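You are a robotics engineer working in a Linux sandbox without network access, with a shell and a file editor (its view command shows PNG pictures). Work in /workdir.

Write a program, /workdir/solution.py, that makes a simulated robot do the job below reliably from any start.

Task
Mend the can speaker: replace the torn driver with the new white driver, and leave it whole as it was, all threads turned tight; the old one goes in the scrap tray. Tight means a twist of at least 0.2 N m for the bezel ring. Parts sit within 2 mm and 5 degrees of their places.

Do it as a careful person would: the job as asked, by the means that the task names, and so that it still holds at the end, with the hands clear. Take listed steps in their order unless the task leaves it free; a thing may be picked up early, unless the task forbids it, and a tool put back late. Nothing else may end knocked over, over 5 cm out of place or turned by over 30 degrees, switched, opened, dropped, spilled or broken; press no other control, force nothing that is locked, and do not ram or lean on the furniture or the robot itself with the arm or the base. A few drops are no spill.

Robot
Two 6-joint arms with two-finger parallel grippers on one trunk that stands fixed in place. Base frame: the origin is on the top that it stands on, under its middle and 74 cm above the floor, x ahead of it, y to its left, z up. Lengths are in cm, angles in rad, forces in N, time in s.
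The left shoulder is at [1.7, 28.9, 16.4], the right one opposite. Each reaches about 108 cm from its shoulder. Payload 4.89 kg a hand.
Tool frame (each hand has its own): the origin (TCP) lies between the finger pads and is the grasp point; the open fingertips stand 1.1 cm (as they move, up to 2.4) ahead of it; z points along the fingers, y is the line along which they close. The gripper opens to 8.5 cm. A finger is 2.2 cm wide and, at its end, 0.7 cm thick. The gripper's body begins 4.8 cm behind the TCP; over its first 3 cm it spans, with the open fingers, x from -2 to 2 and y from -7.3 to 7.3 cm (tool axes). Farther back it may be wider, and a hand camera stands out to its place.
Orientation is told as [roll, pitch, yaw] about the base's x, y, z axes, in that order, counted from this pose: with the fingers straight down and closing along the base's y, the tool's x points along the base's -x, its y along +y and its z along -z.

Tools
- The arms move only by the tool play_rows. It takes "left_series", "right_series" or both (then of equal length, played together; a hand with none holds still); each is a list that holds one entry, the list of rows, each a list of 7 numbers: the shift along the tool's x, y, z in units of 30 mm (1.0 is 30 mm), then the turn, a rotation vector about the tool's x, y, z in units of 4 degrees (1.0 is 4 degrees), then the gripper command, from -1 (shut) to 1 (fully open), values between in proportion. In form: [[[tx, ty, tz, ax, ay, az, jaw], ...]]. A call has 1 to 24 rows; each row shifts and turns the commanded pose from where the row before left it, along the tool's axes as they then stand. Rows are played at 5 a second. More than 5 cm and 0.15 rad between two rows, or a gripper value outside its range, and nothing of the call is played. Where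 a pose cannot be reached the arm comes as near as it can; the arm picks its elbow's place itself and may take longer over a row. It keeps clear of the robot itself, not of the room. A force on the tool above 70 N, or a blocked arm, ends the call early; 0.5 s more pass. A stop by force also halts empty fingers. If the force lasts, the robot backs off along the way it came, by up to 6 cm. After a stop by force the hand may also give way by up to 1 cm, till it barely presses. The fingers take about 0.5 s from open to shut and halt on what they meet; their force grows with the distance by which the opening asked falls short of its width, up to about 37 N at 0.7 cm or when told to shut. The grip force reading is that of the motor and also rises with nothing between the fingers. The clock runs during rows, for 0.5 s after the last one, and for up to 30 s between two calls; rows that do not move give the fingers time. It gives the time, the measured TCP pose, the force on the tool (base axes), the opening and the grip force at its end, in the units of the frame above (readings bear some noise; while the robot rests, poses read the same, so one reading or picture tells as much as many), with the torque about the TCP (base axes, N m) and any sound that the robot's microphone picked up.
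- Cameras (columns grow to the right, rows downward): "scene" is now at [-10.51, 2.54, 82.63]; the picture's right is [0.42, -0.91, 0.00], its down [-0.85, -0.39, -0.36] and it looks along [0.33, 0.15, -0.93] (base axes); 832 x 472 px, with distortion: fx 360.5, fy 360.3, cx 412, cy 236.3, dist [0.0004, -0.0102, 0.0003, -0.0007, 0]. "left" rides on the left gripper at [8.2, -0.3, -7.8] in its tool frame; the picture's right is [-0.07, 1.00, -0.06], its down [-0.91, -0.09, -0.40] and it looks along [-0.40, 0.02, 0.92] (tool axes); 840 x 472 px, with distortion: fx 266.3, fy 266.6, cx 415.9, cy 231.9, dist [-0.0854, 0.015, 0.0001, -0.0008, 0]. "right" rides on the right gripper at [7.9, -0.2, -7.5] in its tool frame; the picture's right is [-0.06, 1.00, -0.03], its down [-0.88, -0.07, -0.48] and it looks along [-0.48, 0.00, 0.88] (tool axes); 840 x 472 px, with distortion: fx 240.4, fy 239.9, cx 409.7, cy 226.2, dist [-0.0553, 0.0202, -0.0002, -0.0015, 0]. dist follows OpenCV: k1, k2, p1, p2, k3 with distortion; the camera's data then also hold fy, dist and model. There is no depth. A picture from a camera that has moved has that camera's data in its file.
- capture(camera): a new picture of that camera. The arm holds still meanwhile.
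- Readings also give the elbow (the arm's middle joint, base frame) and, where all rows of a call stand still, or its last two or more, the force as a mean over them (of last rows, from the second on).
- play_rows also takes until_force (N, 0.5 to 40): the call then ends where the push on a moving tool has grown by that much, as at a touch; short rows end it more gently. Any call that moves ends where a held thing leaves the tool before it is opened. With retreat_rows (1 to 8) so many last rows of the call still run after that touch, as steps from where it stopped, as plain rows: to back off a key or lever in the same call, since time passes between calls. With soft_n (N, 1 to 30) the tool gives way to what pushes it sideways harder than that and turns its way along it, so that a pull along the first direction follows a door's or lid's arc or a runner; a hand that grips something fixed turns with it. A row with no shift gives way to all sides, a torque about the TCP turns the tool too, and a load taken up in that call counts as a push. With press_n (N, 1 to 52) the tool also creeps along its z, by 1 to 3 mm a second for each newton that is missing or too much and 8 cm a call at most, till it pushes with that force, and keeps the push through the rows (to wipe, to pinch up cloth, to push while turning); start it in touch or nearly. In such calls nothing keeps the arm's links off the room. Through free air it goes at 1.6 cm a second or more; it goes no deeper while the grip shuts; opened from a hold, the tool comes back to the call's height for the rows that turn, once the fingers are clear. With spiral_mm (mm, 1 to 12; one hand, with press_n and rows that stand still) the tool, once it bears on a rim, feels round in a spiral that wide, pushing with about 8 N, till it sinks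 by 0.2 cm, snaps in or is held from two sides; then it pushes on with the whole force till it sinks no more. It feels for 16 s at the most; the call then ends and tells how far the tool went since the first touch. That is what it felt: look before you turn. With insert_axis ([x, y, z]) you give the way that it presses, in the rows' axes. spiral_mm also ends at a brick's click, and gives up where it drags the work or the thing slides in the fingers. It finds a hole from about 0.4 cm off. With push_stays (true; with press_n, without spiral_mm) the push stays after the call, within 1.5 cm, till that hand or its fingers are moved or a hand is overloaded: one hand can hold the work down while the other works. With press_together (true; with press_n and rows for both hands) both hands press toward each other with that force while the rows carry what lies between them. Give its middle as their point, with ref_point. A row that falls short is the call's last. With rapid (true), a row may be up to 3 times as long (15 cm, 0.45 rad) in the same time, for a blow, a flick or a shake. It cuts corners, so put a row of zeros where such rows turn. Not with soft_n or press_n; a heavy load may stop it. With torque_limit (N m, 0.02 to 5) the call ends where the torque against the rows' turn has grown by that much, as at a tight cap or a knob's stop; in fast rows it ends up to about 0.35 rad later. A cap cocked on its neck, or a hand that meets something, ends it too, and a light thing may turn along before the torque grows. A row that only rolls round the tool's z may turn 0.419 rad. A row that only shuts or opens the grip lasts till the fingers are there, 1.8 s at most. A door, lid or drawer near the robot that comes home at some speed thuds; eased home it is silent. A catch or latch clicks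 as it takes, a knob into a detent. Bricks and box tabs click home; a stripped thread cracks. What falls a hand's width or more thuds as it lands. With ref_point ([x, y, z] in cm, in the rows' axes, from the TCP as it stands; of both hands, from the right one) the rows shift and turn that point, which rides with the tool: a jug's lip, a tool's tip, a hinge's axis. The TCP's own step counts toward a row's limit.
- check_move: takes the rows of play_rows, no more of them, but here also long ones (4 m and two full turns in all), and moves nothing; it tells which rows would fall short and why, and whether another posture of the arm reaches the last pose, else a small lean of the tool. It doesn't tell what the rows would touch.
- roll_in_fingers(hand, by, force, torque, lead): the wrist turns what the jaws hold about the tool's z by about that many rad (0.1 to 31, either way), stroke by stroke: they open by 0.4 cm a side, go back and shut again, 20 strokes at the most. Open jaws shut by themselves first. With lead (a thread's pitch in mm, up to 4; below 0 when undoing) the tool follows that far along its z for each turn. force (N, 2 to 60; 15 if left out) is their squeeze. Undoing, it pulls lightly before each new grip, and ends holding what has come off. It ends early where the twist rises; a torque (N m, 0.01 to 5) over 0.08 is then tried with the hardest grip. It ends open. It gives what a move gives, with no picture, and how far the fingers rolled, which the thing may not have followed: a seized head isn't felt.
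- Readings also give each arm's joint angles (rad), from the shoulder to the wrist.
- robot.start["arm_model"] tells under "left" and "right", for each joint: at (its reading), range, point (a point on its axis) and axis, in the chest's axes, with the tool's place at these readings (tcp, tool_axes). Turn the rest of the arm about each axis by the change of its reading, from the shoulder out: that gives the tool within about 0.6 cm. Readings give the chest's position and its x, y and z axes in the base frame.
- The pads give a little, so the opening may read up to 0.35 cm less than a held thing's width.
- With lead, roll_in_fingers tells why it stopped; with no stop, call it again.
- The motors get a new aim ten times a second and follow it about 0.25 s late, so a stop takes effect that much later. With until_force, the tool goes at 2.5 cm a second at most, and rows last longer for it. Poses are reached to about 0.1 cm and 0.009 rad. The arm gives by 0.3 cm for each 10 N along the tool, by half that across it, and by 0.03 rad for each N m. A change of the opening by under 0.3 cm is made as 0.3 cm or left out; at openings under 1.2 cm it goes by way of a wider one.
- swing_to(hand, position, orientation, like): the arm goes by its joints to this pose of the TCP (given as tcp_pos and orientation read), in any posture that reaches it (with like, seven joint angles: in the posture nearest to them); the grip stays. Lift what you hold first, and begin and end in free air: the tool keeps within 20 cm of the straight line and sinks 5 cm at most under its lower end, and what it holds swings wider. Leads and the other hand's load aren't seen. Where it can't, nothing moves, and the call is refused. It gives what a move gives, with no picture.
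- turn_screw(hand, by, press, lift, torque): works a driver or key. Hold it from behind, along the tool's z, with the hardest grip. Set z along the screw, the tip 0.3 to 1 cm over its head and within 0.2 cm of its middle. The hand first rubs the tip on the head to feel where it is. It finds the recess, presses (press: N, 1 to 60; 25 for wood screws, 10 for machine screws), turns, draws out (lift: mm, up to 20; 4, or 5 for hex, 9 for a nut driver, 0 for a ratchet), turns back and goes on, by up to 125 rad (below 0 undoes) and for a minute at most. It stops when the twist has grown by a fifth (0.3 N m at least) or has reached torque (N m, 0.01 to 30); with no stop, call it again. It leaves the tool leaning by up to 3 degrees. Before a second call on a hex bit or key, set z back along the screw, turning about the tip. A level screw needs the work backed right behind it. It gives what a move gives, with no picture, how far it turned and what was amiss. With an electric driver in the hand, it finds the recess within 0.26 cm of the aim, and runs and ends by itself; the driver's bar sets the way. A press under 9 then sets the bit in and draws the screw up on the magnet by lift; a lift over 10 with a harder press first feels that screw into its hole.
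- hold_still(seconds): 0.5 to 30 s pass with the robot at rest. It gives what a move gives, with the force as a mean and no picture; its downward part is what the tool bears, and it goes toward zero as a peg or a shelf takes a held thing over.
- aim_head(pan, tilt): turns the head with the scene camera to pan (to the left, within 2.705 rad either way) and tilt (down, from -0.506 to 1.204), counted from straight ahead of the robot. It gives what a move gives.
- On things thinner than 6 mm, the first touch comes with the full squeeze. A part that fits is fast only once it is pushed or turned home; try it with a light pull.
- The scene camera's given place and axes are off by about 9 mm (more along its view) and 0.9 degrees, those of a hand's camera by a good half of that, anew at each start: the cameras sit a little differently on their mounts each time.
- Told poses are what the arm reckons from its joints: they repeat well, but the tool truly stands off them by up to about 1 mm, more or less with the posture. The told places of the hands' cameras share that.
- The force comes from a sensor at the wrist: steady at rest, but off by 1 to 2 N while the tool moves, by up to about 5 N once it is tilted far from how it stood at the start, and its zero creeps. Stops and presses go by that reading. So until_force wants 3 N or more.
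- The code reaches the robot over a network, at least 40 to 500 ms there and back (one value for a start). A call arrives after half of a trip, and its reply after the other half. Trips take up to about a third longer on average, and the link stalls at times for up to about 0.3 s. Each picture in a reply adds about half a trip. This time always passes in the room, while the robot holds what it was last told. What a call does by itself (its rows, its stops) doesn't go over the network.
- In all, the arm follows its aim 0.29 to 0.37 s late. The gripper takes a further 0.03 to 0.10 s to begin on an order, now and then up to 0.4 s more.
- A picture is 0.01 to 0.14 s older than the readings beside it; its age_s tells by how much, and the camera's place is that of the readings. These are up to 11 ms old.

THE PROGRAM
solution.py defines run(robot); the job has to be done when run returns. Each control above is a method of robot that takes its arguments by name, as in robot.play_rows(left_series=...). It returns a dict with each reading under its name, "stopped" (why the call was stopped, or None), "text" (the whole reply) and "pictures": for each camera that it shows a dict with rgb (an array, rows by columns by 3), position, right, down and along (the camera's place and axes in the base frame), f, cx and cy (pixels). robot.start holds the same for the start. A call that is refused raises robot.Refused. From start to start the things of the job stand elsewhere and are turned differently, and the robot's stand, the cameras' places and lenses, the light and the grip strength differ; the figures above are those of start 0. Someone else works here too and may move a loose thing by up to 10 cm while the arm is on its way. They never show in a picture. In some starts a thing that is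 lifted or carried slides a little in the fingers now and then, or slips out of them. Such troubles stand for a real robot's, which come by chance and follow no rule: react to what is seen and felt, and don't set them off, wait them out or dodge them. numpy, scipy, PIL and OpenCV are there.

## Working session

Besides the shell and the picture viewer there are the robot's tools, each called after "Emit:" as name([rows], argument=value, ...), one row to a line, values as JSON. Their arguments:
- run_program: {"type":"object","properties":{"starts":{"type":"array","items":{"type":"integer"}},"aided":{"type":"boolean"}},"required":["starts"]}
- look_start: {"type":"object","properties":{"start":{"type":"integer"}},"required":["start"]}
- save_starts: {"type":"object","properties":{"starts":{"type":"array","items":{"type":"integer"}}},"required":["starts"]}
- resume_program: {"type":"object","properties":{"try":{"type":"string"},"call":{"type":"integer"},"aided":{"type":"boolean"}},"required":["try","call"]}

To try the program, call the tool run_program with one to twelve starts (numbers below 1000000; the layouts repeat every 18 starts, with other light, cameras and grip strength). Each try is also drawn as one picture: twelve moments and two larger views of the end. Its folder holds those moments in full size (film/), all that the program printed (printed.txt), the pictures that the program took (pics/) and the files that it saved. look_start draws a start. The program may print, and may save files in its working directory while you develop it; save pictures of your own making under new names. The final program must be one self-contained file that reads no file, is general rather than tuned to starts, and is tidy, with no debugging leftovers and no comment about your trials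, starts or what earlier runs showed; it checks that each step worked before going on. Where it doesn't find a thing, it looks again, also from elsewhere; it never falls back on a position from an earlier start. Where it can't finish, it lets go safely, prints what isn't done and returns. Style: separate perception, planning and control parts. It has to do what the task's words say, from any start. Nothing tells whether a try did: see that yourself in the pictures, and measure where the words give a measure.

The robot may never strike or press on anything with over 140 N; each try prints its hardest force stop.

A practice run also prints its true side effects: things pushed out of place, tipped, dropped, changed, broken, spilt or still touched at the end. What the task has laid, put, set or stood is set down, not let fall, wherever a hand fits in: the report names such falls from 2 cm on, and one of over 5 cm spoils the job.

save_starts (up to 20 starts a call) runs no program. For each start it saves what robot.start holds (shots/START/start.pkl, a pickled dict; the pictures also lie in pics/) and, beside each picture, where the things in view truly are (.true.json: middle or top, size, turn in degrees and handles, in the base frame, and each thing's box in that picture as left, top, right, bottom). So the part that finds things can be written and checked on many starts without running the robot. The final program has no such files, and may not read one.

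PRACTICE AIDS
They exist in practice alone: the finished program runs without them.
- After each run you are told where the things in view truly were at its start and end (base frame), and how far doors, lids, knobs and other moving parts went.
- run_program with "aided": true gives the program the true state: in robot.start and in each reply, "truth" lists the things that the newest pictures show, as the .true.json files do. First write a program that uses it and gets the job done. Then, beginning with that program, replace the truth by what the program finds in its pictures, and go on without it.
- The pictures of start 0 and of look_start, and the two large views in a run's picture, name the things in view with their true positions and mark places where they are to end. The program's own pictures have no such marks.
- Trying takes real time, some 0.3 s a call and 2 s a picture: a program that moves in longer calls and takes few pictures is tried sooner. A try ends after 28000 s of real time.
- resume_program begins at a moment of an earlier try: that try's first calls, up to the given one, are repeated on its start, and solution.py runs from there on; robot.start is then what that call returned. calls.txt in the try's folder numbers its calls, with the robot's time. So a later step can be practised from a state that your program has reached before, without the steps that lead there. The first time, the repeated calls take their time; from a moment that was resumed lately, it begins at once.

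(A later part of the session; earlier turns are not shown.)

```bash
cd /workdir && cat src/4_plan.py src/4b_grasp.py
```

```text
# ======================================================================================
# Planning
# ======================================================================================

ROOM = Box(np.array([9.0, 0.0, 50.0]), np.array([41.0, 56.0, 100.0]))
REST = {side: mirrored(side, (30, 16, 36, 0, 0.5)) for side in SIDES}
REST_PAN = joint_angles("left", REST["left"][None])[0, 0]
LEFT_ASIDES = ((7, 5, 60, -1.2, 0), (24, 42, 70, 1.8, 0.3))
LEFT_OUTLOOKS = ((24, 4, 30, -0.6, 0.4), (30, 26, 31, 0.3, 0.4), (36, 12, 34, 0, 0))
OUTLOOKS = [(side, mirrored(side, pose)) for pose in LEFT_OUTLOOKS for side in SIDES]
TRAVEL_GAP, GRASP_GAP = 1.5, 0.55
ROOMIEST_X = 22.0
YAWS = np.arange(-180, 180, 5) * DEG
HOLDING_TILTS = np.array([68, 63, 58]) * DEG
TURNING_TILT, MOST_TILT_OFF_CAN, MOST_TILT_ONTO_CAN = -20 * DEG, 14 * DEG, 40 * DEG


@dataclass
class Space:
    """What one hand has to keep clear of."""
    side: str
    table: float
    solids: list
    other: Hand
    snags: list

    def gaps(self, poses, hand):
        """Clearance of the arm from each obstacle (columns) at each pose (rows)."""
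        poses = np.atleast_2d(poses)
        joints = joint_angles(self.side, poses)
        valid = np.all((joints > JOINT_RANGE[:, 0]) & (joints < JOINT_RANGE[:, 1]), axis=1)
        valid &= self.can_swing_to(joints[:, 0])
        result = np.full((len(poses), len(self.solids) + len(MAST) + 5), -np.inf)
        others, other_radii = arm_balls(OTHER[self.side], self.other.pose[None], self.other.balls())
        other_radii = other_radii + np.maximum.outer(hand.margins(), self.other.margins())
        for rows in np.array_split(np.flatnonzero(valid), 1 + len(poses) // 200):
            if len(rows) == 0:
                continue
            centres, radii = arm_balls(self.side, poses[rows], hand.balls())
            columns = [solid.distance(centres) for solid in (*self.solids, *MAST)]
            columns += [-ROOM.distance(centres), ball_distance(centres, others, other_radii)]
            columns = [column - radii for column in columns]
            moving = slice(LINK_BALLS[0], None)
            columns.append(centres[:, :, 2] - radii - self.table)
            columns = [column[:, moving].min(axis=1) for column in columns]
            result[rows] = np.stack([*columns, self_gap(centres, radii, hand), self.snag_gap(poses[rows])], axis=1)
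        return result

    def can_swing_to(self, pans):
        """Whether the upper arm's root meets no narrow pass between rest and each angle of the first joint."""
        roots = (SHOULDER + 15 * np.cross(heading(-np.linspace(REST_PAN, pans, 8)), UP)) * MIRROR[self.side]
        gaps = np.min([solid.distance(roots) for solid in (*self.solids, *MAST)], axis=0) - LINK_RADII[2] - 1.0
        return gaps.min(axis=0) >= np.minimum(gaps[[0, -1]].min(axis=0), TRAVEL_GAP)

    def snag_gap(self, poses):
        gap = np.full(len(poses), 100.0)
        for snag in self.snags:
            if snag.side == self.side:
                gap = np.minimum(gap, pose_distance(unwound(self.side, poses), snag.pose) - 3.5)
        return gap

    def gap(self, poses, hand):
        return self.gaps(poses, hand).min(axis=1)

    def least_gap(self, stages, hand):
        """The least clearance over the stages of each of many motions; blocked ones are not followed up."""
        least = np.full(len(stages[0]), np.inf)
        for poses in stages:
            clear = least > GRASP_GAP
            if clear.any():
                least[clear] = np.minimum(least[clear], self.gap(poses[clear], hand))
        return least


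def ball_distance(points, centres, radii):
    """Distance of points (pose, point, xyz) from the nearest of the balls (pose, ball, xyz)."""
    squared = dot(points, points)[:, :, None] + dot(centres, centres)[:, None, :]
    squared = squared - 2 * points @ centres.transpose(0, 2, 1)
    return (np.sqrt(np.maximum(squared, 0)) - radii).min(axis=2)


def self_gap(centres, radii, hand):
    """Clearance of wrist and hand from their own arm, beyond the margins that the robot itself keeps."""
    link = np.r_[LINK_OF_BALL, np.full(len(radii) - len(LINK_OF_BALL), len(LINK_BALLS))]
    pairs = ((link >= 5, link <= 2, radii), (link == len(LINK_BALLS), np.isin(link, (1, 2, 4)), radii + hand.margins()))
    return np.min([(ball_distance(centres[:, far], centres[:, near], sizes[near]) - radii[far]).min(axis=1)
                   for far, near, sizes in pairs], axis=0)


def pose_distance(a, b):
    return np.linalg.norm((np.asarray(a) - b) * [1, 1, 1, 14, 24], axis=-1)


def poses_between(a, b):
    return np.linspace(a, b, 2 + int(pose_distance(a, b) / 0.8))


def pose_ahead(way, pose):
    """The pose a little farther along the way than the given one."""
    poses = np.vstack(list(map(poses_between, way, way[1:])))
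    return poses[min(np.argmin(pose_distance(poses, pose)) + 4, len(poses) - 1)]


class Router:
    """Finds a clear way of straight legs between two poses of one hand."""

    def __init__(self, space, hand, goal):
        self.space, self.hand = space, hand
        self.start, self.goal = unwound(space.side, np.array([hand.pose, goal]))
        self.needed = np.minimum(space.gaps([self.start, self.goal], hand).min(axis=0) - 0.1, TRAVEL_GAP)

    def is_clear(self, a, b):
        poses = poses_between(a, b)
        jumps = np.abs(np.diff(joint_angles(self.space.side, poses), axis=0))
        return bool(np.all(jumps < 0.2)) and all(np.all(self.space.gaps(some, self.hand) > self.needed)
                                                 for some in (poses[::6], poses))

    def simple_ways(self):
        yield [self.start, self.goal]
        for rise in (0, 2, 4, 7, 11, 16, 22):
            above = np.array([self.start, self.goal])
            above[:, 2] = above[:, 2].max() + rise
            yield [self.start, *above, self.goal]

    def simple_way(self):
        return next((way for way in self.simple_ways() if all(map(self.is_clear, way, way[1:]))), None)

    def searched_way(self):
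        """Grows random trees from both ends until they meet."""
        random = np.random.default_rng(0)
        yaws = (self.start[3], self.goal[3])
        low, high = [2, -35, 8, min(yaws) - 1.5, -0.5], [42, 35, 45, max(yaws) + 1.5, 1.0]
        trees = [[[self.start]], [[self.goal]]]
        for turn in range(2500):
            aim, reached = random.uniform(low, high), []
            for tree, stride in ((trees[turn % 2], random.uniform(3, 20)), (trees[1 - turn % 2], np.inf)):
                branch = min(tree, key=lambda way: pose_distance(way[-1], aim))
                aim = branch[-1] + (aim - branch[-1]) * min(1, stride / pose_distance(branch[-1], aim))
                if not self.is_clear(branch[-1], aim):
                    break
                tree.append(branch + [aim])
                reached.append(aim)
            if len(reached) == 2:
                return trees[0][-1] + trees[1][-1][-2::-1]
        raise Blocked(self.space.side, self.goal, "there is no clear way")

    def shortened(self, way):
        result, here = [way[0]], 0
        while here < len(way) - 1:
            here = next((to for to in range(len(way) - 1, here + 1, -1) if self.is_clear(way[here], way[to])), here + 1)
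            result.append(way[here])
        return result

    def way(self):
        if not np.all(np.isfinite(self.needed)):
            raise Failure(f"a pose is out of the {self.space.side} arm's reach")
        return self.simple_way() or self.shortened(self.searched_way())


def plan_aside(world, side):
    """Where a hand can wait to leave more room to the other than it does at rest."""
    space = Space(side, world.table, world.solids(), Hand(REST[OTHER[side]]), [])
    for pose in (mirrored(side, pose) for pose in LEFT_ASIDES):
        if space.gap(np.linspace(REST[side], pose, 12), Hand(pose)).min() > 1.0:
            return pose
    return REST[side]


def turn_at(shape, place, yaws):
    return shape.turn * np.cos(yaws - place[3]) if shape.lean else shape.turn


def grasp_poses(part, place, yaws, tilt):
    """Poses in which the pads lie on the part and the fingertips stay above what is under it.

    The tilt is that in which the hand will set the part down.  A lying part is taken across its axis.
    """
    if part.lean:
        square = place[3] + np.pi * np.round((yaws - place[3]) / np.pi)
        yaws = np.clip(yaws, square - 10 * DEG, square + 10 * DEG)
    scale, tilt = place[4], tilt + turn_at(part, place, yaws)
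    room = (part.grip_height - part.tip_height) * scale - 1.1 * abs(np.sin(tilt))
    ahead = fingertip_reach(2 * part.radius * scale) - np.clip(room / np.cos(tilt), 0.35, 1.1)
    poses = np.stack(np.broadcast_arrays(*place[:3] + part.grip_height * scale * UP, yaws, tilt), axis=-1)
    return shifted(poses, -ahead[..., None] * tool_axes(poses)[..., 2])


def righted(pose, part, shape, place):
    """The pose of a hand that took a part in this shape, once it has turned it to be set down there."""
    pivot = (place[:3] + shape.grip_height * place[4] * UP - pose[:3]) @ tool_axes(pose)
    upright = np.r_[place[:3], pose[3], pose[4] - turn_at(shape, place, pose[3])]
    return shifted(upright, part.grip_height * place[4] * UP - tool_axes(upright) @ pivot)


def approach(part, poses):
    """The way in to a grasp: a pose to look from, one just clear of the part, and the grasp."""
    near = shifted(poses, part.headroom * UP)
    return [shifted(near, 2.2 * UP + 2.5 * heading(poses[..., 3])), near, poses]


def clear_opening(part, scale):
    return 2 * part.radius * scale + 1.3


def load_balls(shape, place, pose):
    """Balls in the tool frame that cover a round thing held in the given pose."""
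    ring = (shape.radius * place[4] - 0.7) * heading(np.arange(8) * np.pi / 4)
    points = np.vstack([ring + height * UP for height in (0.7, shape.height * place[4] - 0.7)])
    return np.c_[(place[:3] + points - pose[:3]) @ tool_axes(pose), np.full(len(points), 0.9)]


def grasp_costs(world, side, idle, part, place, tilt):
    """How cramped the grasp is at each of YAWS, with the other hand in the idle pose; inf if blocked."""
    solids = world.solids(without=[world.support(place), CAN if part is CAN_FOOT else part])
    space = Space(side, world.standing(place)[2] - 0.6, solids, Hand(idle), world.snags)
    hand, shape = Hand(REST[side], clear_opening(part, world.scale)), world.shape(part)
    lookout, near, grasp = approach(shape, grasp_poses(shape, place, YAWS, tilt))
    gaps = space.least_gap([grasp, lookout, near, (near + grasp) / 2], hand)
    return np.where(gaps > GRASP_GAP, 1 / np.clip(gaps, GRASP_GAP, 2.5), np.inf)


@dataclass
class Carry:
    """How one hand takes a part and where it leaves it, while the other waits in the idle pose."""
    side: str
    idle: np.ndarray
    tilt: float
    target: np.ndarray
    cost: float
    yaw_from: float = 0.0
    yaw_to: float = 0.0


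def with_best_yaws(carry, world, part, held):
    """The carry with its best pair of yaws; the can has to arrive turned as the target is."""
    def yaws_and_costs(then, place):
        yaws = unwound(carry.side, grasp_poses(then.shape(part), place, YAWS, carry.tilt))[:, 3]
        return yaws, grasp_costs(then, carry.side, carry.idle, part, place, carry.tilt)

    source = held.place if held else world.place(part)
    wound_from, cost_from = (held.pose[3:4], 0.0) if held else yaws_and_costs(world, source)
    if np.all(np.isinf(cost_from)):
        return replace(carry, cost=np.inf)
    wound_to, cost_to = yaws_and_costs(world.moved(part, carry.target), carry.target)
    turn = wound_to - wound_from[:, None]
    costs = (cost_from + 0.15 * np.abs(wound_from) * (not held))[:, None] + cost_to + 0.3 * np.abs(turn)
    if part is CAN:
        costs[np.abs(source[3] + turn - carry.target[3]) > 11 * DEG] = np.inf
    i, j = np.unravel_index(np.argmin(costs), costs.shape)
    return replace(carry, yaw_from=wound_from[i], yaw_to=wound_to[j], cost=carry.cost + costs[i, j])


def plan_carry(world, part, targets, held=None, most_tilt=np.inf):
    """The easiest way to bring the part to one of the targets, which come in order of preference."""
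    most_tilt = min(most_tilt, MOST_TILT_OFF_CAN) if part in world.stack else most_tilt
    tilts = [tilt for tilt in world.shape(part).tilts if abs(tilt) <= most_tilt]
    sides, tilts = ([held.side], held.pose[4:]) if held else (SIDES, tilts)
    aside = {side: plan_aside(world, side) for side in SIDES}
    options = [Carry(side, idle[OTHER[side]], tilt, target, 0.05 * rank + 4 * abs(tilt) + 0.7 * (idle is aside))
               for rank, target in enumerate(targets) for side in sides for tilt in tilts for idle in (REST, aside)]
    best, least = None, np.inf
    for option in sorted(options, key=lambda carry: carry.cost):
        if option.cost + 1.0 < least:
            carry = with_best_yaws(option, world, part, held)
            if carry.cost < least:
                best, least = carry, carry.cost
    return best


def free_spots(world, part, near, gap):
    """Places on the bare table or well inside the board where the part can stand, nearest first."""
    points = np.array([17.0, 0.0, world.table + 0.3]) + lattice([16, 28, 0], np.array([2.0, 2.0, 1.0]))
    radius = part.radius * world.scale
    free = points[:, 0] + radius + 2.5 < world.front_edge[0] + world.front_edge[1] * points[:, 1]
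    for solid in (*MAST, *world.solids(without=(part, BOARD))):
        free &= solid.distance(points) > radius + gap
    if BOARD in world.places:
        board = BOARD.solid(world.places[BOARD])
        free &= np.abs(replace(board, half=board.half + 20 * UP).distance(points)) > radius + 0.8
    order = np.argsort(distance(points[free], near))
    return [world.standing(point) for point in points[free][order]]


def tray_spots(world):
    tray = world.places[TRAY]
    return [world.standing(tray[:3] + along * heading(tray[3])) for along in (0, -1.2, 1.2, -2.4, 2.4)]


@dataclass
class Vise:
    """One hand holds the can from the side while the other turns the ring between two yaws."""
    holder: str
    tilt: float
    yaw: float
    low: float
    high: float
    cost: float


def longest_run(flags):
    """First and last index of the longest run of true flags."""
    bounds = np.flatnonzero(np.diff(np.r_[False, flags, False])).reshape(-1, 2)
    first, end = max(bounds, key=lambda run: run[1] - run[0], default=(0, 1))
    return [first, end - 1]


def plan_vise(world):
    options = []
    for holder in SIDES:
        for tilt in HOLDING_TILTS:
            costs = grasp_costs(world, holder, REST[OTHER[holder]], CAN_FOOT, world.place(CAN), tilt)
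            for yaw, cost in zip(YAWS[np.isfinite(costs)], costs[np.isfinite(costs)]):
                hold = Hand(grasp_poses(CAN_FOOT, world.place(CAN), yaw, tilt), 2 * CAN.radius * world.scale)
                space = Space(OTHER[holder], world.table, world.solids(without=(CAN,)), hold, world.snags)
                poses = grasp_poses(RING, world.seat(RING), yaw + np.arange(-45, 46, 5) * DEG, TURNING_TILT)
                hand = Hand(poses[0], clear_opening(RING, world.scale))
                gaps = space.least_gap([poses, approach(RING, poses)[1]], hand)
                low, high = poses[longest_run(gaps > GRASP_GAP), 3]
                if high - low > 39 * DEG:
                    options.append(Vise(holder, tilt, yaw, low, high, cost + 2 / (high - low)))
    return min(options, key=lambda vise: vise.cost, default=None)


def plan_feeling(world):
    """How a hand comes straight down on the can."""
    seat = world.seat(GRILLE)
    return plan_carry(world.moved(GRILLE, seat), GRILLE, [seat], most_tilt=0.0)


def work_cost(world):
    """How cramped the work on the can is where it stands."""
    vise = plan_vise(world)
    if vise is None or plan_feeling(world) is None:
        return np.inf
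    carry = plan_carry(replace(world, stack=[TORN_DRIVER]), TORN_DRIVER, tray_spots(world))
    return vise.cost + (0.2 * carry.cost if carry else 0.7)


def plan_work_spot(world):
    """The carry that brings the can to a spot with more room for both hands, if that is worth it."""
    here = world.place(CAN)
    best, least = None, work_cost(world)
    for spot in free_spots(world, CAN, here, 1.5):
        trouble = 0.5 + 0.07 * distance(spot, here)
        if trouble + 2.2 > least:
            break
        cost = trouble + work_cost(world.moved(CAN, spot))
        carry = cost < least and plan_carry(world, CAN, [spot])
        if carry:
            best, least = carry, cost
    return best


def plan_viewpoints(space, hand, point, count):
    """Poses that show a point to the hand's camera in ways as unlike as there is room for."""
    turns = np.array([[*point, yaw, tilt] for yaw in np.arange(-75, 76, 15) * DEG for tilt in (-0.3, 0.2, 0.7)])
    near, far = [[1.5, 0, 5], [5, -6, 6], [5, 6, 6], [9, 0, 5], [1, 0, 13]], [[3, -12, 12], [3, 12, 12], [0, 0, 20]]
    poses = np.vstack([shifted(turns, -tool_axes(turns) @ spot) for spot in near + far])
    traits = np.c_[poses[:, 3:], np.repeat(near + far, len(turns), axis=0) / 9]
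    novelty = np.repeat(len(near) * [9.0] + len(far) * [0.5], len(turns)) * (space.gap(poses, hand) > 2.2)
    chosen = []
    while len(chosen) < count and novelty.any():
        best = np.argmax(novelty)
        novelty[best] = 0.0
        if Router(space, hand, poses[best]).simple_way():
            chosen.append(unwound(space.side, poses[[best]])[0])
            novelty = np.minimum(novelty, np.linalg.norm(traits - traits[best], axis=1))
    return sorted(chosen, key=lambda pose: pose[3])


@dataclass
class Grip:
    """A part in a hand, given by the hand's pose and the part's place at one moment."""
    side: str
    part: Round
    pose: np.ndarray
    place: np.ndarray

    def place_at(self, pose):
        foot = pose[:3] + tool_axes(pose) @ tool_axes(self.pose).T @ (self.place[:3] - self.pose[:3])
        return np.r_[foot, self.place[3] + pose[3] - self.pose[3], self.place[4]]

    def pose_for(self, target, yaw):
        pose = np.array([0, 0, 0, yaw, self.pose[4]])
        return shifted(pose, target[:3] - self.place_at(pose)[:3])
```

```bash
cd /workdir && cat src/5_control.py src/6_skills.py
```

```text
# ======================================================================================
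# Control
# ======================================================================================

FLUSH, SLID, CAN_LIFT, RING_PULL = 0.13, 0.22, 1.7, 1.5
SEAT_SEARCH = ((0, 0), (0, 0), (0.14, 0), (-0.14, 0), (0, 0.14), (0, -0.14))


class Rig:
    """The robot's motions, touch and cameras."""

    def __init__(self, robot):
        self.robot = robot
        self.readings = dict(robot.start)
        self.asked_opening = {side: min(self.opening(side), FULL_OPENING) for side in SIDES}

    def frame(self, side):
        turn = Rotation.from_euler("xyz", self.readings[f"{side}_orientation"]).as_matrix()
        return np.array(self.readings[f"{side}_tcp_pos"], float), turn @ FINGERS_DOWN

    def pose(self, side):
        point, axes = self.frame(side)
        pose = np.r_[point, np.arctan2(-axes[0, 1], axes[1, 1]), np.arctan2(axes[2, 0], -axes[2, 2])]
        return unwound(side, pose[None])[0]

    def opening(self, side):
        return float(self.readings[f"{side}_gripper_width"])

    def is_squeezing(self, side):
        return self.opening(side) > self.asked_opening[side] + 1.5

    def jaw(self, side):
        return 2 * self.asked_opening[side] / FULL_OPENING - 1

    def force(self, side):
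        return np.array(self.readings[f"{side}_force"], float)

    def twist(self, side):
        return float(self.readings[f"{side}_moment"][2])

    def picture(self, camera):
        return self.robot.capture(camera=camera)["pictures"][camera]

    def aim_head(self, pan, tilt):
        self.readings.update(self.robot.aim_head(pan=pan, tilt=tilt))

    def play(self, side, rows, **limits):
        """Plays the rows; tells why they were stopped, or None."""
        for some in np.array_split(np.array(rows), (len(rows) + 23) // 24):
            try:
                reply = self.robot.play_rows(**{f"{side}_series": [some.tolist()]}, **limits)
            except self.robot.Refused as refusal:
                raise Failure(f"a move was refused ({refusal})") from refusal
            self.readings.update(reply)
            if reply["stopped"]:
                return reply["stopped"]
        return None

    def rows_through(self, side, poses, start=None):
        """One row for each pose, counted from the start pose or else from where the hand is."""
        point, axes = self.frame(side) if start is None else (start[:3], tool_axes(start))
        rows = []
        for pose, next_axes in zip(poses, tool_axes(poses)):
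            turn = Rotation.from_matrix(axes.T @ next_axes).as_rotvec()
            parts = 1 + int(np.linalg.norm(turn) / 0.145)
            rows += parts * [[*(pose[:3] - point) @ axes / (3 * parts), *turn / (4 * DEG * parts), self.jaw(side)]]
            point, axes = pose[:3], next_axes
        return rows

    def follow(self, side, way, step=3.0, **limits):
        """Goes along straight legs, by the given step a row, and pauses at their corners."""
        poses = []
        for a, b in zip(way, way[1:]):
            count = int(max(np.linalg.norm(b[:3] - a[:3]) / step, np.linalg.norm(b[3:] - a[3:]) / 0.13)) + 1
            poses += poses[-1:] + list(np.linspace(a, b, count + 1)[1:])
        return self.play(side, self.rows_through(side, poses), **limits)

    def move(self, side, way, step=3.0, **limits):
        """Goes from where the hand is through the given poses, and has to arrive."""
        way = unwound(side, np.array([self.pose(side), *way]))
        stopped = self.follow(side, way, step, **limits)
        if stopped or pose_distance(self.pose(side), way[-1]) > 1.5:
            raise Blocked(side, pose_ahead(way, self.pose(side)), stopped or "it fell short")

    def settle(self, side, pose):
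        for _ in range(3):
            if np.linalg.norm(self.pose(side)[:3] - pose[:3]) > 0.04:
                self.move(side, [pose])

    def rise(self, side, height, step=1.0):
        self.move(side, [shifted(self.pose(side), height * UP)], step)

    def touch(self, side, depth):
        """Sinks gently until the hand bears on something; tells its height there, or -inf."""
        start = self.pose(side)
        if not self.follow(side, [start, shifted(start, -depth * UP)], 0.18, until_force=3.5):
            return -np.inf
        self.rise(side, -0.2)
        return self.pose(side)[2]

    def grip(self, side, opening):
        """Drives the jaws toward the opening; tells the opening that they reach."""
        if abs(opening - self.asked_opening[side]) > 0.15:
            self.asked_opening[side] = opening
            self.play(side, [[0, 0, 0, 0, 0, 0, self.jaw(side)]])
        return self.opening(side)


class Worker:
    """Looks at, takes and puts the things, and keeps the model of them up to date."""

    def __init__(self, robot):
        self.rig, self.world = Rig(robot), World()
        self.mounts = {}
        self.sought = LOOSE_THINGS
        self.held = None

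    # ----- getting about -----

    def hand(self, side):
        hand = Hand(self.rig.pose(side), self.rig.opening(side))
        if self.held and self.held.side == side:
            hand.load = load_balls(self.world.shape(self.held.part), self.held.place, self.held.pose)
        return hand

    def space(self, side):
        return Space(side, self.world.table, self.world.solids(), self.hand(OTHER[side]), self.world.snags)

    def go(self, side, goal, space=None):
        if pose_distance(self.rig.pose(side), goal) > 1.0:
            way = Router(space or self.space(side), self.hand(side), goal).way()
            self.rig.move(side, way[1:], 2.0 if self.held else 4.0)

    def leave_start(self):
        """Brings both hands to rest, high above whatever may stand on the table."""
        self.rig.aim_head(0.0, 1.2)
        for side in SIDES:
            self.rig.rise(side, max(38 - self.rig.pose(side)[2], 0), 3.0)
        for side in sorted(SIDES, key=lambda side: -self.space(side).gap(REST[side], self.hand(side))[0]):
            self.go(side, REST[side], replace(self.space(side), table=30.0))

    def rest(self, first):
        for side in (first, OTHER[first]):
            self.go(side, REST[side])
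            self.rig.grip(side, FULL_OPENING)

    def back_off(self, side):
        """Opens the fingers from what they squeeze and lifts them straight up, as far as there is room."""
        if self.rig.is_squeezing(side):
            self.rig.grip(side, min(self.rig.opening(side) + 1.3, FULL_OPENING))
        hand = self.hand(side)
        poses = shifted(hand.pose, np.outer(np.arange(0, 9, 0.5), UP))
        gaps = replace(self.space(side), solids=self.world.solids(without=LOOSE_THINGS)).gap(poses, hand)
        clear = np.logical_and.accumulate((gaps > min(gaps[0] - 0.1, 1)) & (poses[:, 2] < self.world.table + 12))
        if clear.any():
            self.rig.move(side, poses[clear][-1:], 1.5)

    def withdraw(self):
        """Brings both hands to rest from wherever they are, the one that works from above first."""
        def lateness(side):
            pose = self.rig.pose(side)
            return pose[2] > 30, pose[4]

        for side in sorted(SIDES, key=lateness):
            self.back_off(side)
            self.go(side, REST[side])
            self.rig.grip(side, FULL_OPENING)

    # ----- looking and feeling -----

    def view(self, camera):
        return View(self.rig.picture(camera), self.mounts.get(camera, np.zeros(6)))

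    def views_from_elsewhere(self):
        for side, pose in OUTLOOKS:
            if self.space(side).gap(pose, self.hand(side))[0] > TRAVEL_GAP:
                self.go(side, pose)
                yield self.view(side)
                self.go(side, REST[side])

    def survey(self):
        """Looks over the table from the resting hands, and from elsewhere for what has strayed or is missing."""
        world, views = self.world, [self.view(side) for side in SIDES]
        gone = [thing for thing in self.sought if thing not in world.stack and not is_in_place(views, world, thing)]
        for thing in gone:
            world.lose_track_of(thing)
        world.clutter = []
        more_views = self.views_from_elsewhere()
        for thing in gone:
            strayed = thing in PARTS and thing in world.last_seen
            place = None if strayed else find_on_table(views, world, thing)
            if place is not None:
                world.note(thing, thing, place)
            elif thing not in (BOARD, BRASS_DRIVER):
                views += more_views
                world.note(thing, *find_anywhere(views, world, thing))
            elif thing in world.last_seen:
                world.note(thing, thing, world.last_seen[thing])

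    def glance(self, side):
        """Notes as clutter where one resting hand sees parts that have been moved."""
        world, views = self.world, [self.view(side)]
        for part in PARTS:
            if part in world.places and part not in world.stack and not is_in_place(views, world, part):
                place = find_on_table(views, replace(world, last_seen=world.places), part)
                world.clutter += [] if place is None else [part.solid(place)]

    def survey_room(self):
        world, views = self.world, [self.view(camera) for camera in ("scene", *SIDES)]
        leaflet = find_leaflet(views[0], views[1:], world.table)
        if leaflet is not None:
            world.places[LEAFLET] = leaflet
        self.survey()
        world.front_edge = find_front_edge(views, world)

    def sight(self, view, thing):
        """Measures from close by where the thing stands."""
        world = self.world
        thing = thing if thing in world.places else CAN
        place = look(view, world.shape(thing), world.places[thing], free_height=thing in world.stack)
        if place is None:
            raise Missed(thing, "is not where it was")
        world.places[thing] = place

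    def calibrate(self):
        """Finds how the hands' cameras sit on their mounts, and with that the table's height."""
        world = self.world
        top = world.places[CAN][:3] + SPEAKER.height * world.scale * UP
        sightings = {side: [] for side in SIDES}
        for side in SIDES:
            self.go(OTHER[side], plan_aside(world, OTHER[side]))
            for pose in plan_viewpoints(self.space(side), self.hand(side), top, 6):
                self.go(side, pose)
                seen = sighting(View(self.rig.picture(side)), SPEAKER, world.places[CAN])
                sightings[side] += [seen] if seen else []
            self.rest(side)
        self.mounts, top, scale = solve_mounts(sightings, top, world.scale)
        world.resize(top[2] - SPEAKER.height * scale, scale)
        world.places[CAN][:2] = top[:2]

    def hover_over(self, side, part, yaw, tilt):
        """Looks at a standing part from close by and stops just above it; tells the pose that grasps it."""
        def way_in():
            return approach(shape, grasp_poses(shape, self.world.place(part), yaw, tilt))

        shape = self.world.shape(part)
        self.rig.grip(side, clear_opening(part, self.world.scale))
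        self.go(side, way_in()[0])
        if not shape.lean:
            self.sight(self.view(side), part)
        _, near, grasp = way_in()
        self.rig.move(side, [near], 1.5)
        return grasp

    def feel_top(self, part, reach):
        """How far above its seat a part on the can stands, as the fingertips feel it."""
        world, rig, side = self.world, self.rig, reach.side
        opening = part.bore * world.scale
        self.go(OTHER[side], reach.idle)
        pose = self.hover_over(side, part, reach.yaw_from, 0.0)
        pose[2] = world.seat(part)[2] + part.height * world.scale + fingertip_reach(opening)
        rig.move(side, [shifted(pose, 2.5 * UP)], 1.0)
        rig.grip(side, opening)
        height = rig.touch(side, 3.2) - pose[2]
        rig.rise(side, 2.5)
        self.rest(side)
        return height

    # ----- taking and putting -----

    def reach_for(self, side, part, yaw, tilt):
        grasp = self.hover_over(side, part, yaw, tilt)
        self.rig.move(side, [grasp], 0.45, until_force=6.0)
        self.rig.settle(side, grasp)
        self.shut_on(side, part)

    def shut_on(self, side, part):
        shape = self.world.shape(part)
        if abs(self.rig.grip(side, 0.0) - 2 * (shape.grip_radius or shape.radius) * self.world.scale) > 0.3:
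            raise Missed(part, f"is not between the {side} hand's fingers")

    def note_taken(self, side, part, place):
        self.held = Grip(side, part, righted(self.rig.pose(side), part, self.world.shape(part), place), place)
        self.world.remove(part)

    def note_loss(self):
        """Forgets the held part if it has slipped out of the fingers; tells whether it has."""
        lost = self.held is not None and not self.rig.is_squeezing(self.held.side)
        if lost:
            self.world.last_seen[self.held.part] = self.held.place_at(self.rig.pose(self.held.side))
            self.held = None
        return lost

    def take(self, carry, part):
        self.go(OTHER[carry.side], carry.idle)
        self.reach_for(carry.side, part, carry.yaw_from, carry.tilt)
        self.note_taken(carry.side, part, self.world.place(part))
        self.rig.rise(carry.side, CAN_LIFT if part is CAN else part.headroom)

    def check_grip(self, view):
        """Measures how the held part sits in the fingers."""
        grip, pose = self.held, self.rig.pose(self.held.side)
        expected = grip.place_at(pose)
        place = look(view, grip.part, expected)
        if place is None or distance(place, expected) > SLID:
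            raise Failure(f"the {grip.part.name} has slid in the fingers")
        self.held = replace(grip, pose=np.r_[pose[:4], grip.pose[4]], place=place)

    def lower(self, pose):
        """Sets the held part down from above the pose; tells how far above it the part came to rest."""
        side = self.held.side
        clearance = self.rig.pose(side)[2] - pose[2]
        self.rig.settle(side, shifted(pose, clearance * UP))
        height = self.rig.touch(side, clearance + 1.4) - pose[2]
        if not self.rig.is_squeezing(side):
            raise Failure(f"the {self.held.part.name} slipped out of the fingers")
        return height

    def let_go(self):
        """Opens the fingers and lifts them clear."""
        side, part = self.held.side, self.held.part
        self.held = None
        self.rig.rise(side, 0.1)
        self.rig.grip(side, clear_opening(part, self.world.scale))
        self.rig.rise(side, part.headroom, 1.5)

    def set_down(self, carry):
        """Puts the held part on the table or into the tray."""
        side, part = self.held.side, self.held.part
        if carry.idle is not REST[OTHER[side]]:
            self.go(OTHER[side], carry.idle)
        pose = self.held.pose_for(carry.target, carry.yaw_to)
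        self.go(side, shifted(pose, (CAN_LIFT if part is CAN else part.headroom) * UP))
        height = self.lower(pose)
        if not -1.2 < height < part.slide:
            self.world.clutter.append(part.solid(carry.target))
            self.rig.rise(side, 1.5)
            raise Failure(f"the {part.name} found no firm stand")
        place = self.held.place_at(self.rig.pose(side))
        self.world.places[part] = np.r_[place[:2], carry.target[2], place[3:]]
        self.let_go()

    def seat(self, carry):
        """Puts the held part on the can, trying a little off to the sides if it does not drop in."""
        side, part, world = self.held.side, self.held.part, self.world
        limit = 0.18 if part is GRILLE else 0.7
        for ahead, aside in SEAT_SEARCH:
            self.go(side, approach(part, self.held.pose_for(world.seat(part), carry.yaw_to))[0])
            view = self.view(side)
            self.check_grip(view)
            self.sight(view, CAN)
            target = shifted(world.seat(part), [ahead, aside] @ heading(carry.yaw_to + np.array([0, np.pi / 2])))
            _, near, pose = approach(part, self.held.pose_for(target, carry.yaw_to))
            self.rig.move(side, [near, shifted(pose, part.height * UP)], 1.0)
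            if -0.4 < self.lower(pose) < limit:
                world.stack.append(part)
                self.let_go()
                return
            self.rig.move(side, [near], 1.0)
        raise Failure(f"the {part.name} does not go into its seat")


class RingTurner:
    """Turns the bezel ring stroke by stroke while the other hand holds the can."""

    def __init__(self, worker, vise):
        self.worker, self.rig, self.world, self.vise = worker, worker.rig, worker.world, vise
        self.side = OTHER[vise.holder]
        self.opening = clear_opening(RING, self.world.scale)
        self.idle_force, self.idle_twist = np.zeros(3), 0.0

    def poses(self, yaws, lift):
        return shifted(grasp_poses(RING, self.world.seat(RING), yaws, TURNING_TILT), np.multiply.outer(lift, UP))

    def arc(self, start, end, lift, step, feed=0.0):
        yaws = np.linspace(start, end, 2 + int(abs(end - start) / step))[1:]
        return self.rig.rows_through(self.side, self.poses(yaws, lift + feed * (yaws - start)))

    def yaw(self):
        return self.vise.yaw + (self.rig.pose(self.side)[3] - self.vise.yaw + np.pi) % (2 * np.pi) - np.pi

    def pull(self):
        return self.idle_force[2] - self.rig.force(self.side)[2]

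    def twist(self):
        return self.rig.twist(self.side) - self.idle_twist

    def close_in(self):
        vise, middle = self.vise, (self.vise.low + self.vise.high) / 2
        self.worker.reach_for(vise.holder, CAN_FOOT, vise.yaw, vise.tilt)
        point, axes = self.rig.frame(vise.holder)
        self.world.places[CAN][:2] += axes[:2, 1] * ((point - self.world.places[CAN][:3])[:2] @ axes[:2, 1])
        _, near, grasp = approach(RING, self.poses(middle, 0.0))
        self.rig.grip(self.side, self.opening)
        self.worker.go(self.side, near)
        self.rig.move(self.side, [grasp], 0.45, until_force=6.0)

    def swing_open(self, yaw, lift):
        self.rig.grip(self.side, self.opening)
        if self.rig.play(self.side, self.arc(self.yaw(), yaw, lift, 8 * DEG)):
            raise Failure("the turning hand met something")

    def regrip(self, yaw, lift):
        self.swing_open(yaw, lift)
        self.idle_force, self.idle_twist = self.rig.force(self.side), self.rig.twist(self.side)
        self.worker.shut_on(self.side, RING)

    def stroke(self, start, end, lift, step, torque):
        """Takes a new grip at the start and turns; tells by how much, and whether the ring resisted."""
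        self.regrip(start, lift)
        stopped = self.rig.play(self.side, self.arc(start, end, lift, step, THREAD_LEAD), torque_limit=torque)
        return abs(self.yaw() - start), bool(stopped)

    def comes_off(self):
        """Pulls at the ring; it ends lifted if it follows, and else where it was."""
        start = self.rig.pose(self.side)
        for lift in np.linspace(0, RING_PULL, 6)[1:]:
            self.rig.move(self.side, [shifted(start, lift * UP)])
            if self.pull() > 6.0:
                self.rig.move(self.side, [start])
                return False
        return True

    def unscrew(self):
        """Ends with the ring in the turning hand and the other hand at rest."""
        turned = 0.0
        while turned < THREAD_TURN or not self.comes_off():
            if turned > 2 * THREAD_TURN:
                raise Failure("the bezel ring does not come off")
            lift = THREAD_LEAD * min(turned, THREAD_TURN)
            turned += max(self.stroke(self.vise.low, self.vise.high, lift, 6 * DEG, 1.5)[0], 0.5)
        self.worker.note_taken(self.side, RING, shifted(self.world.seat(RING), (RING.proud + RING_PULL) * UP))
        self.rig.rise(self.side, RING.headroom - RING_PULL)
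        self.rig.grip(self.vise.holder, clear_opening(CAN, self.world.scale))
        self.worker.go(self.vise.holder, REST[self.vise.holder])

    def firm_up(self, lift):
        """Turns on in small steps; tells whether the ring comes to bear well over the twist asked for."""
        if self.yaw() - self.vise.low < 36 * DEG:
            self.regrip(self.vise.high, lift)
        before, after = self.poses(np.array([0, -2 * DEG]), 0.0)
        firm_steps = 0
        for _ in range(18):
            self.rig.play(self.side, self.rig.rows_through(self.side, np.linspace(before, after, 4)[1:], before))
            firm_steps += self.twist() > 1.5 * TIGHT
            if self.twist() > 2.75 * TIGHT or firm_steps == 7:
                return True
        return False

    def tighten(self):
        """Tells whether the ring got tight."""
        turned, tight = 0.0, False
        while turned < 2 * THREAD_TURN and not tight:
            lift = THREAD_LEAD * max(THREAD_TURN - turned, 0.0)
            angle, resisted = self.stroke(self.vise.high, self.vise.low, lift, 5 * DEG, TIGHT)
            turned += max(angle, 1.0 if resisted else 0.5)
            tight = resisted and self.firm_up(lift)
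        self.swing_open((self.vise.low + self.vise.high) / 2, 0.0)
        return tight
```

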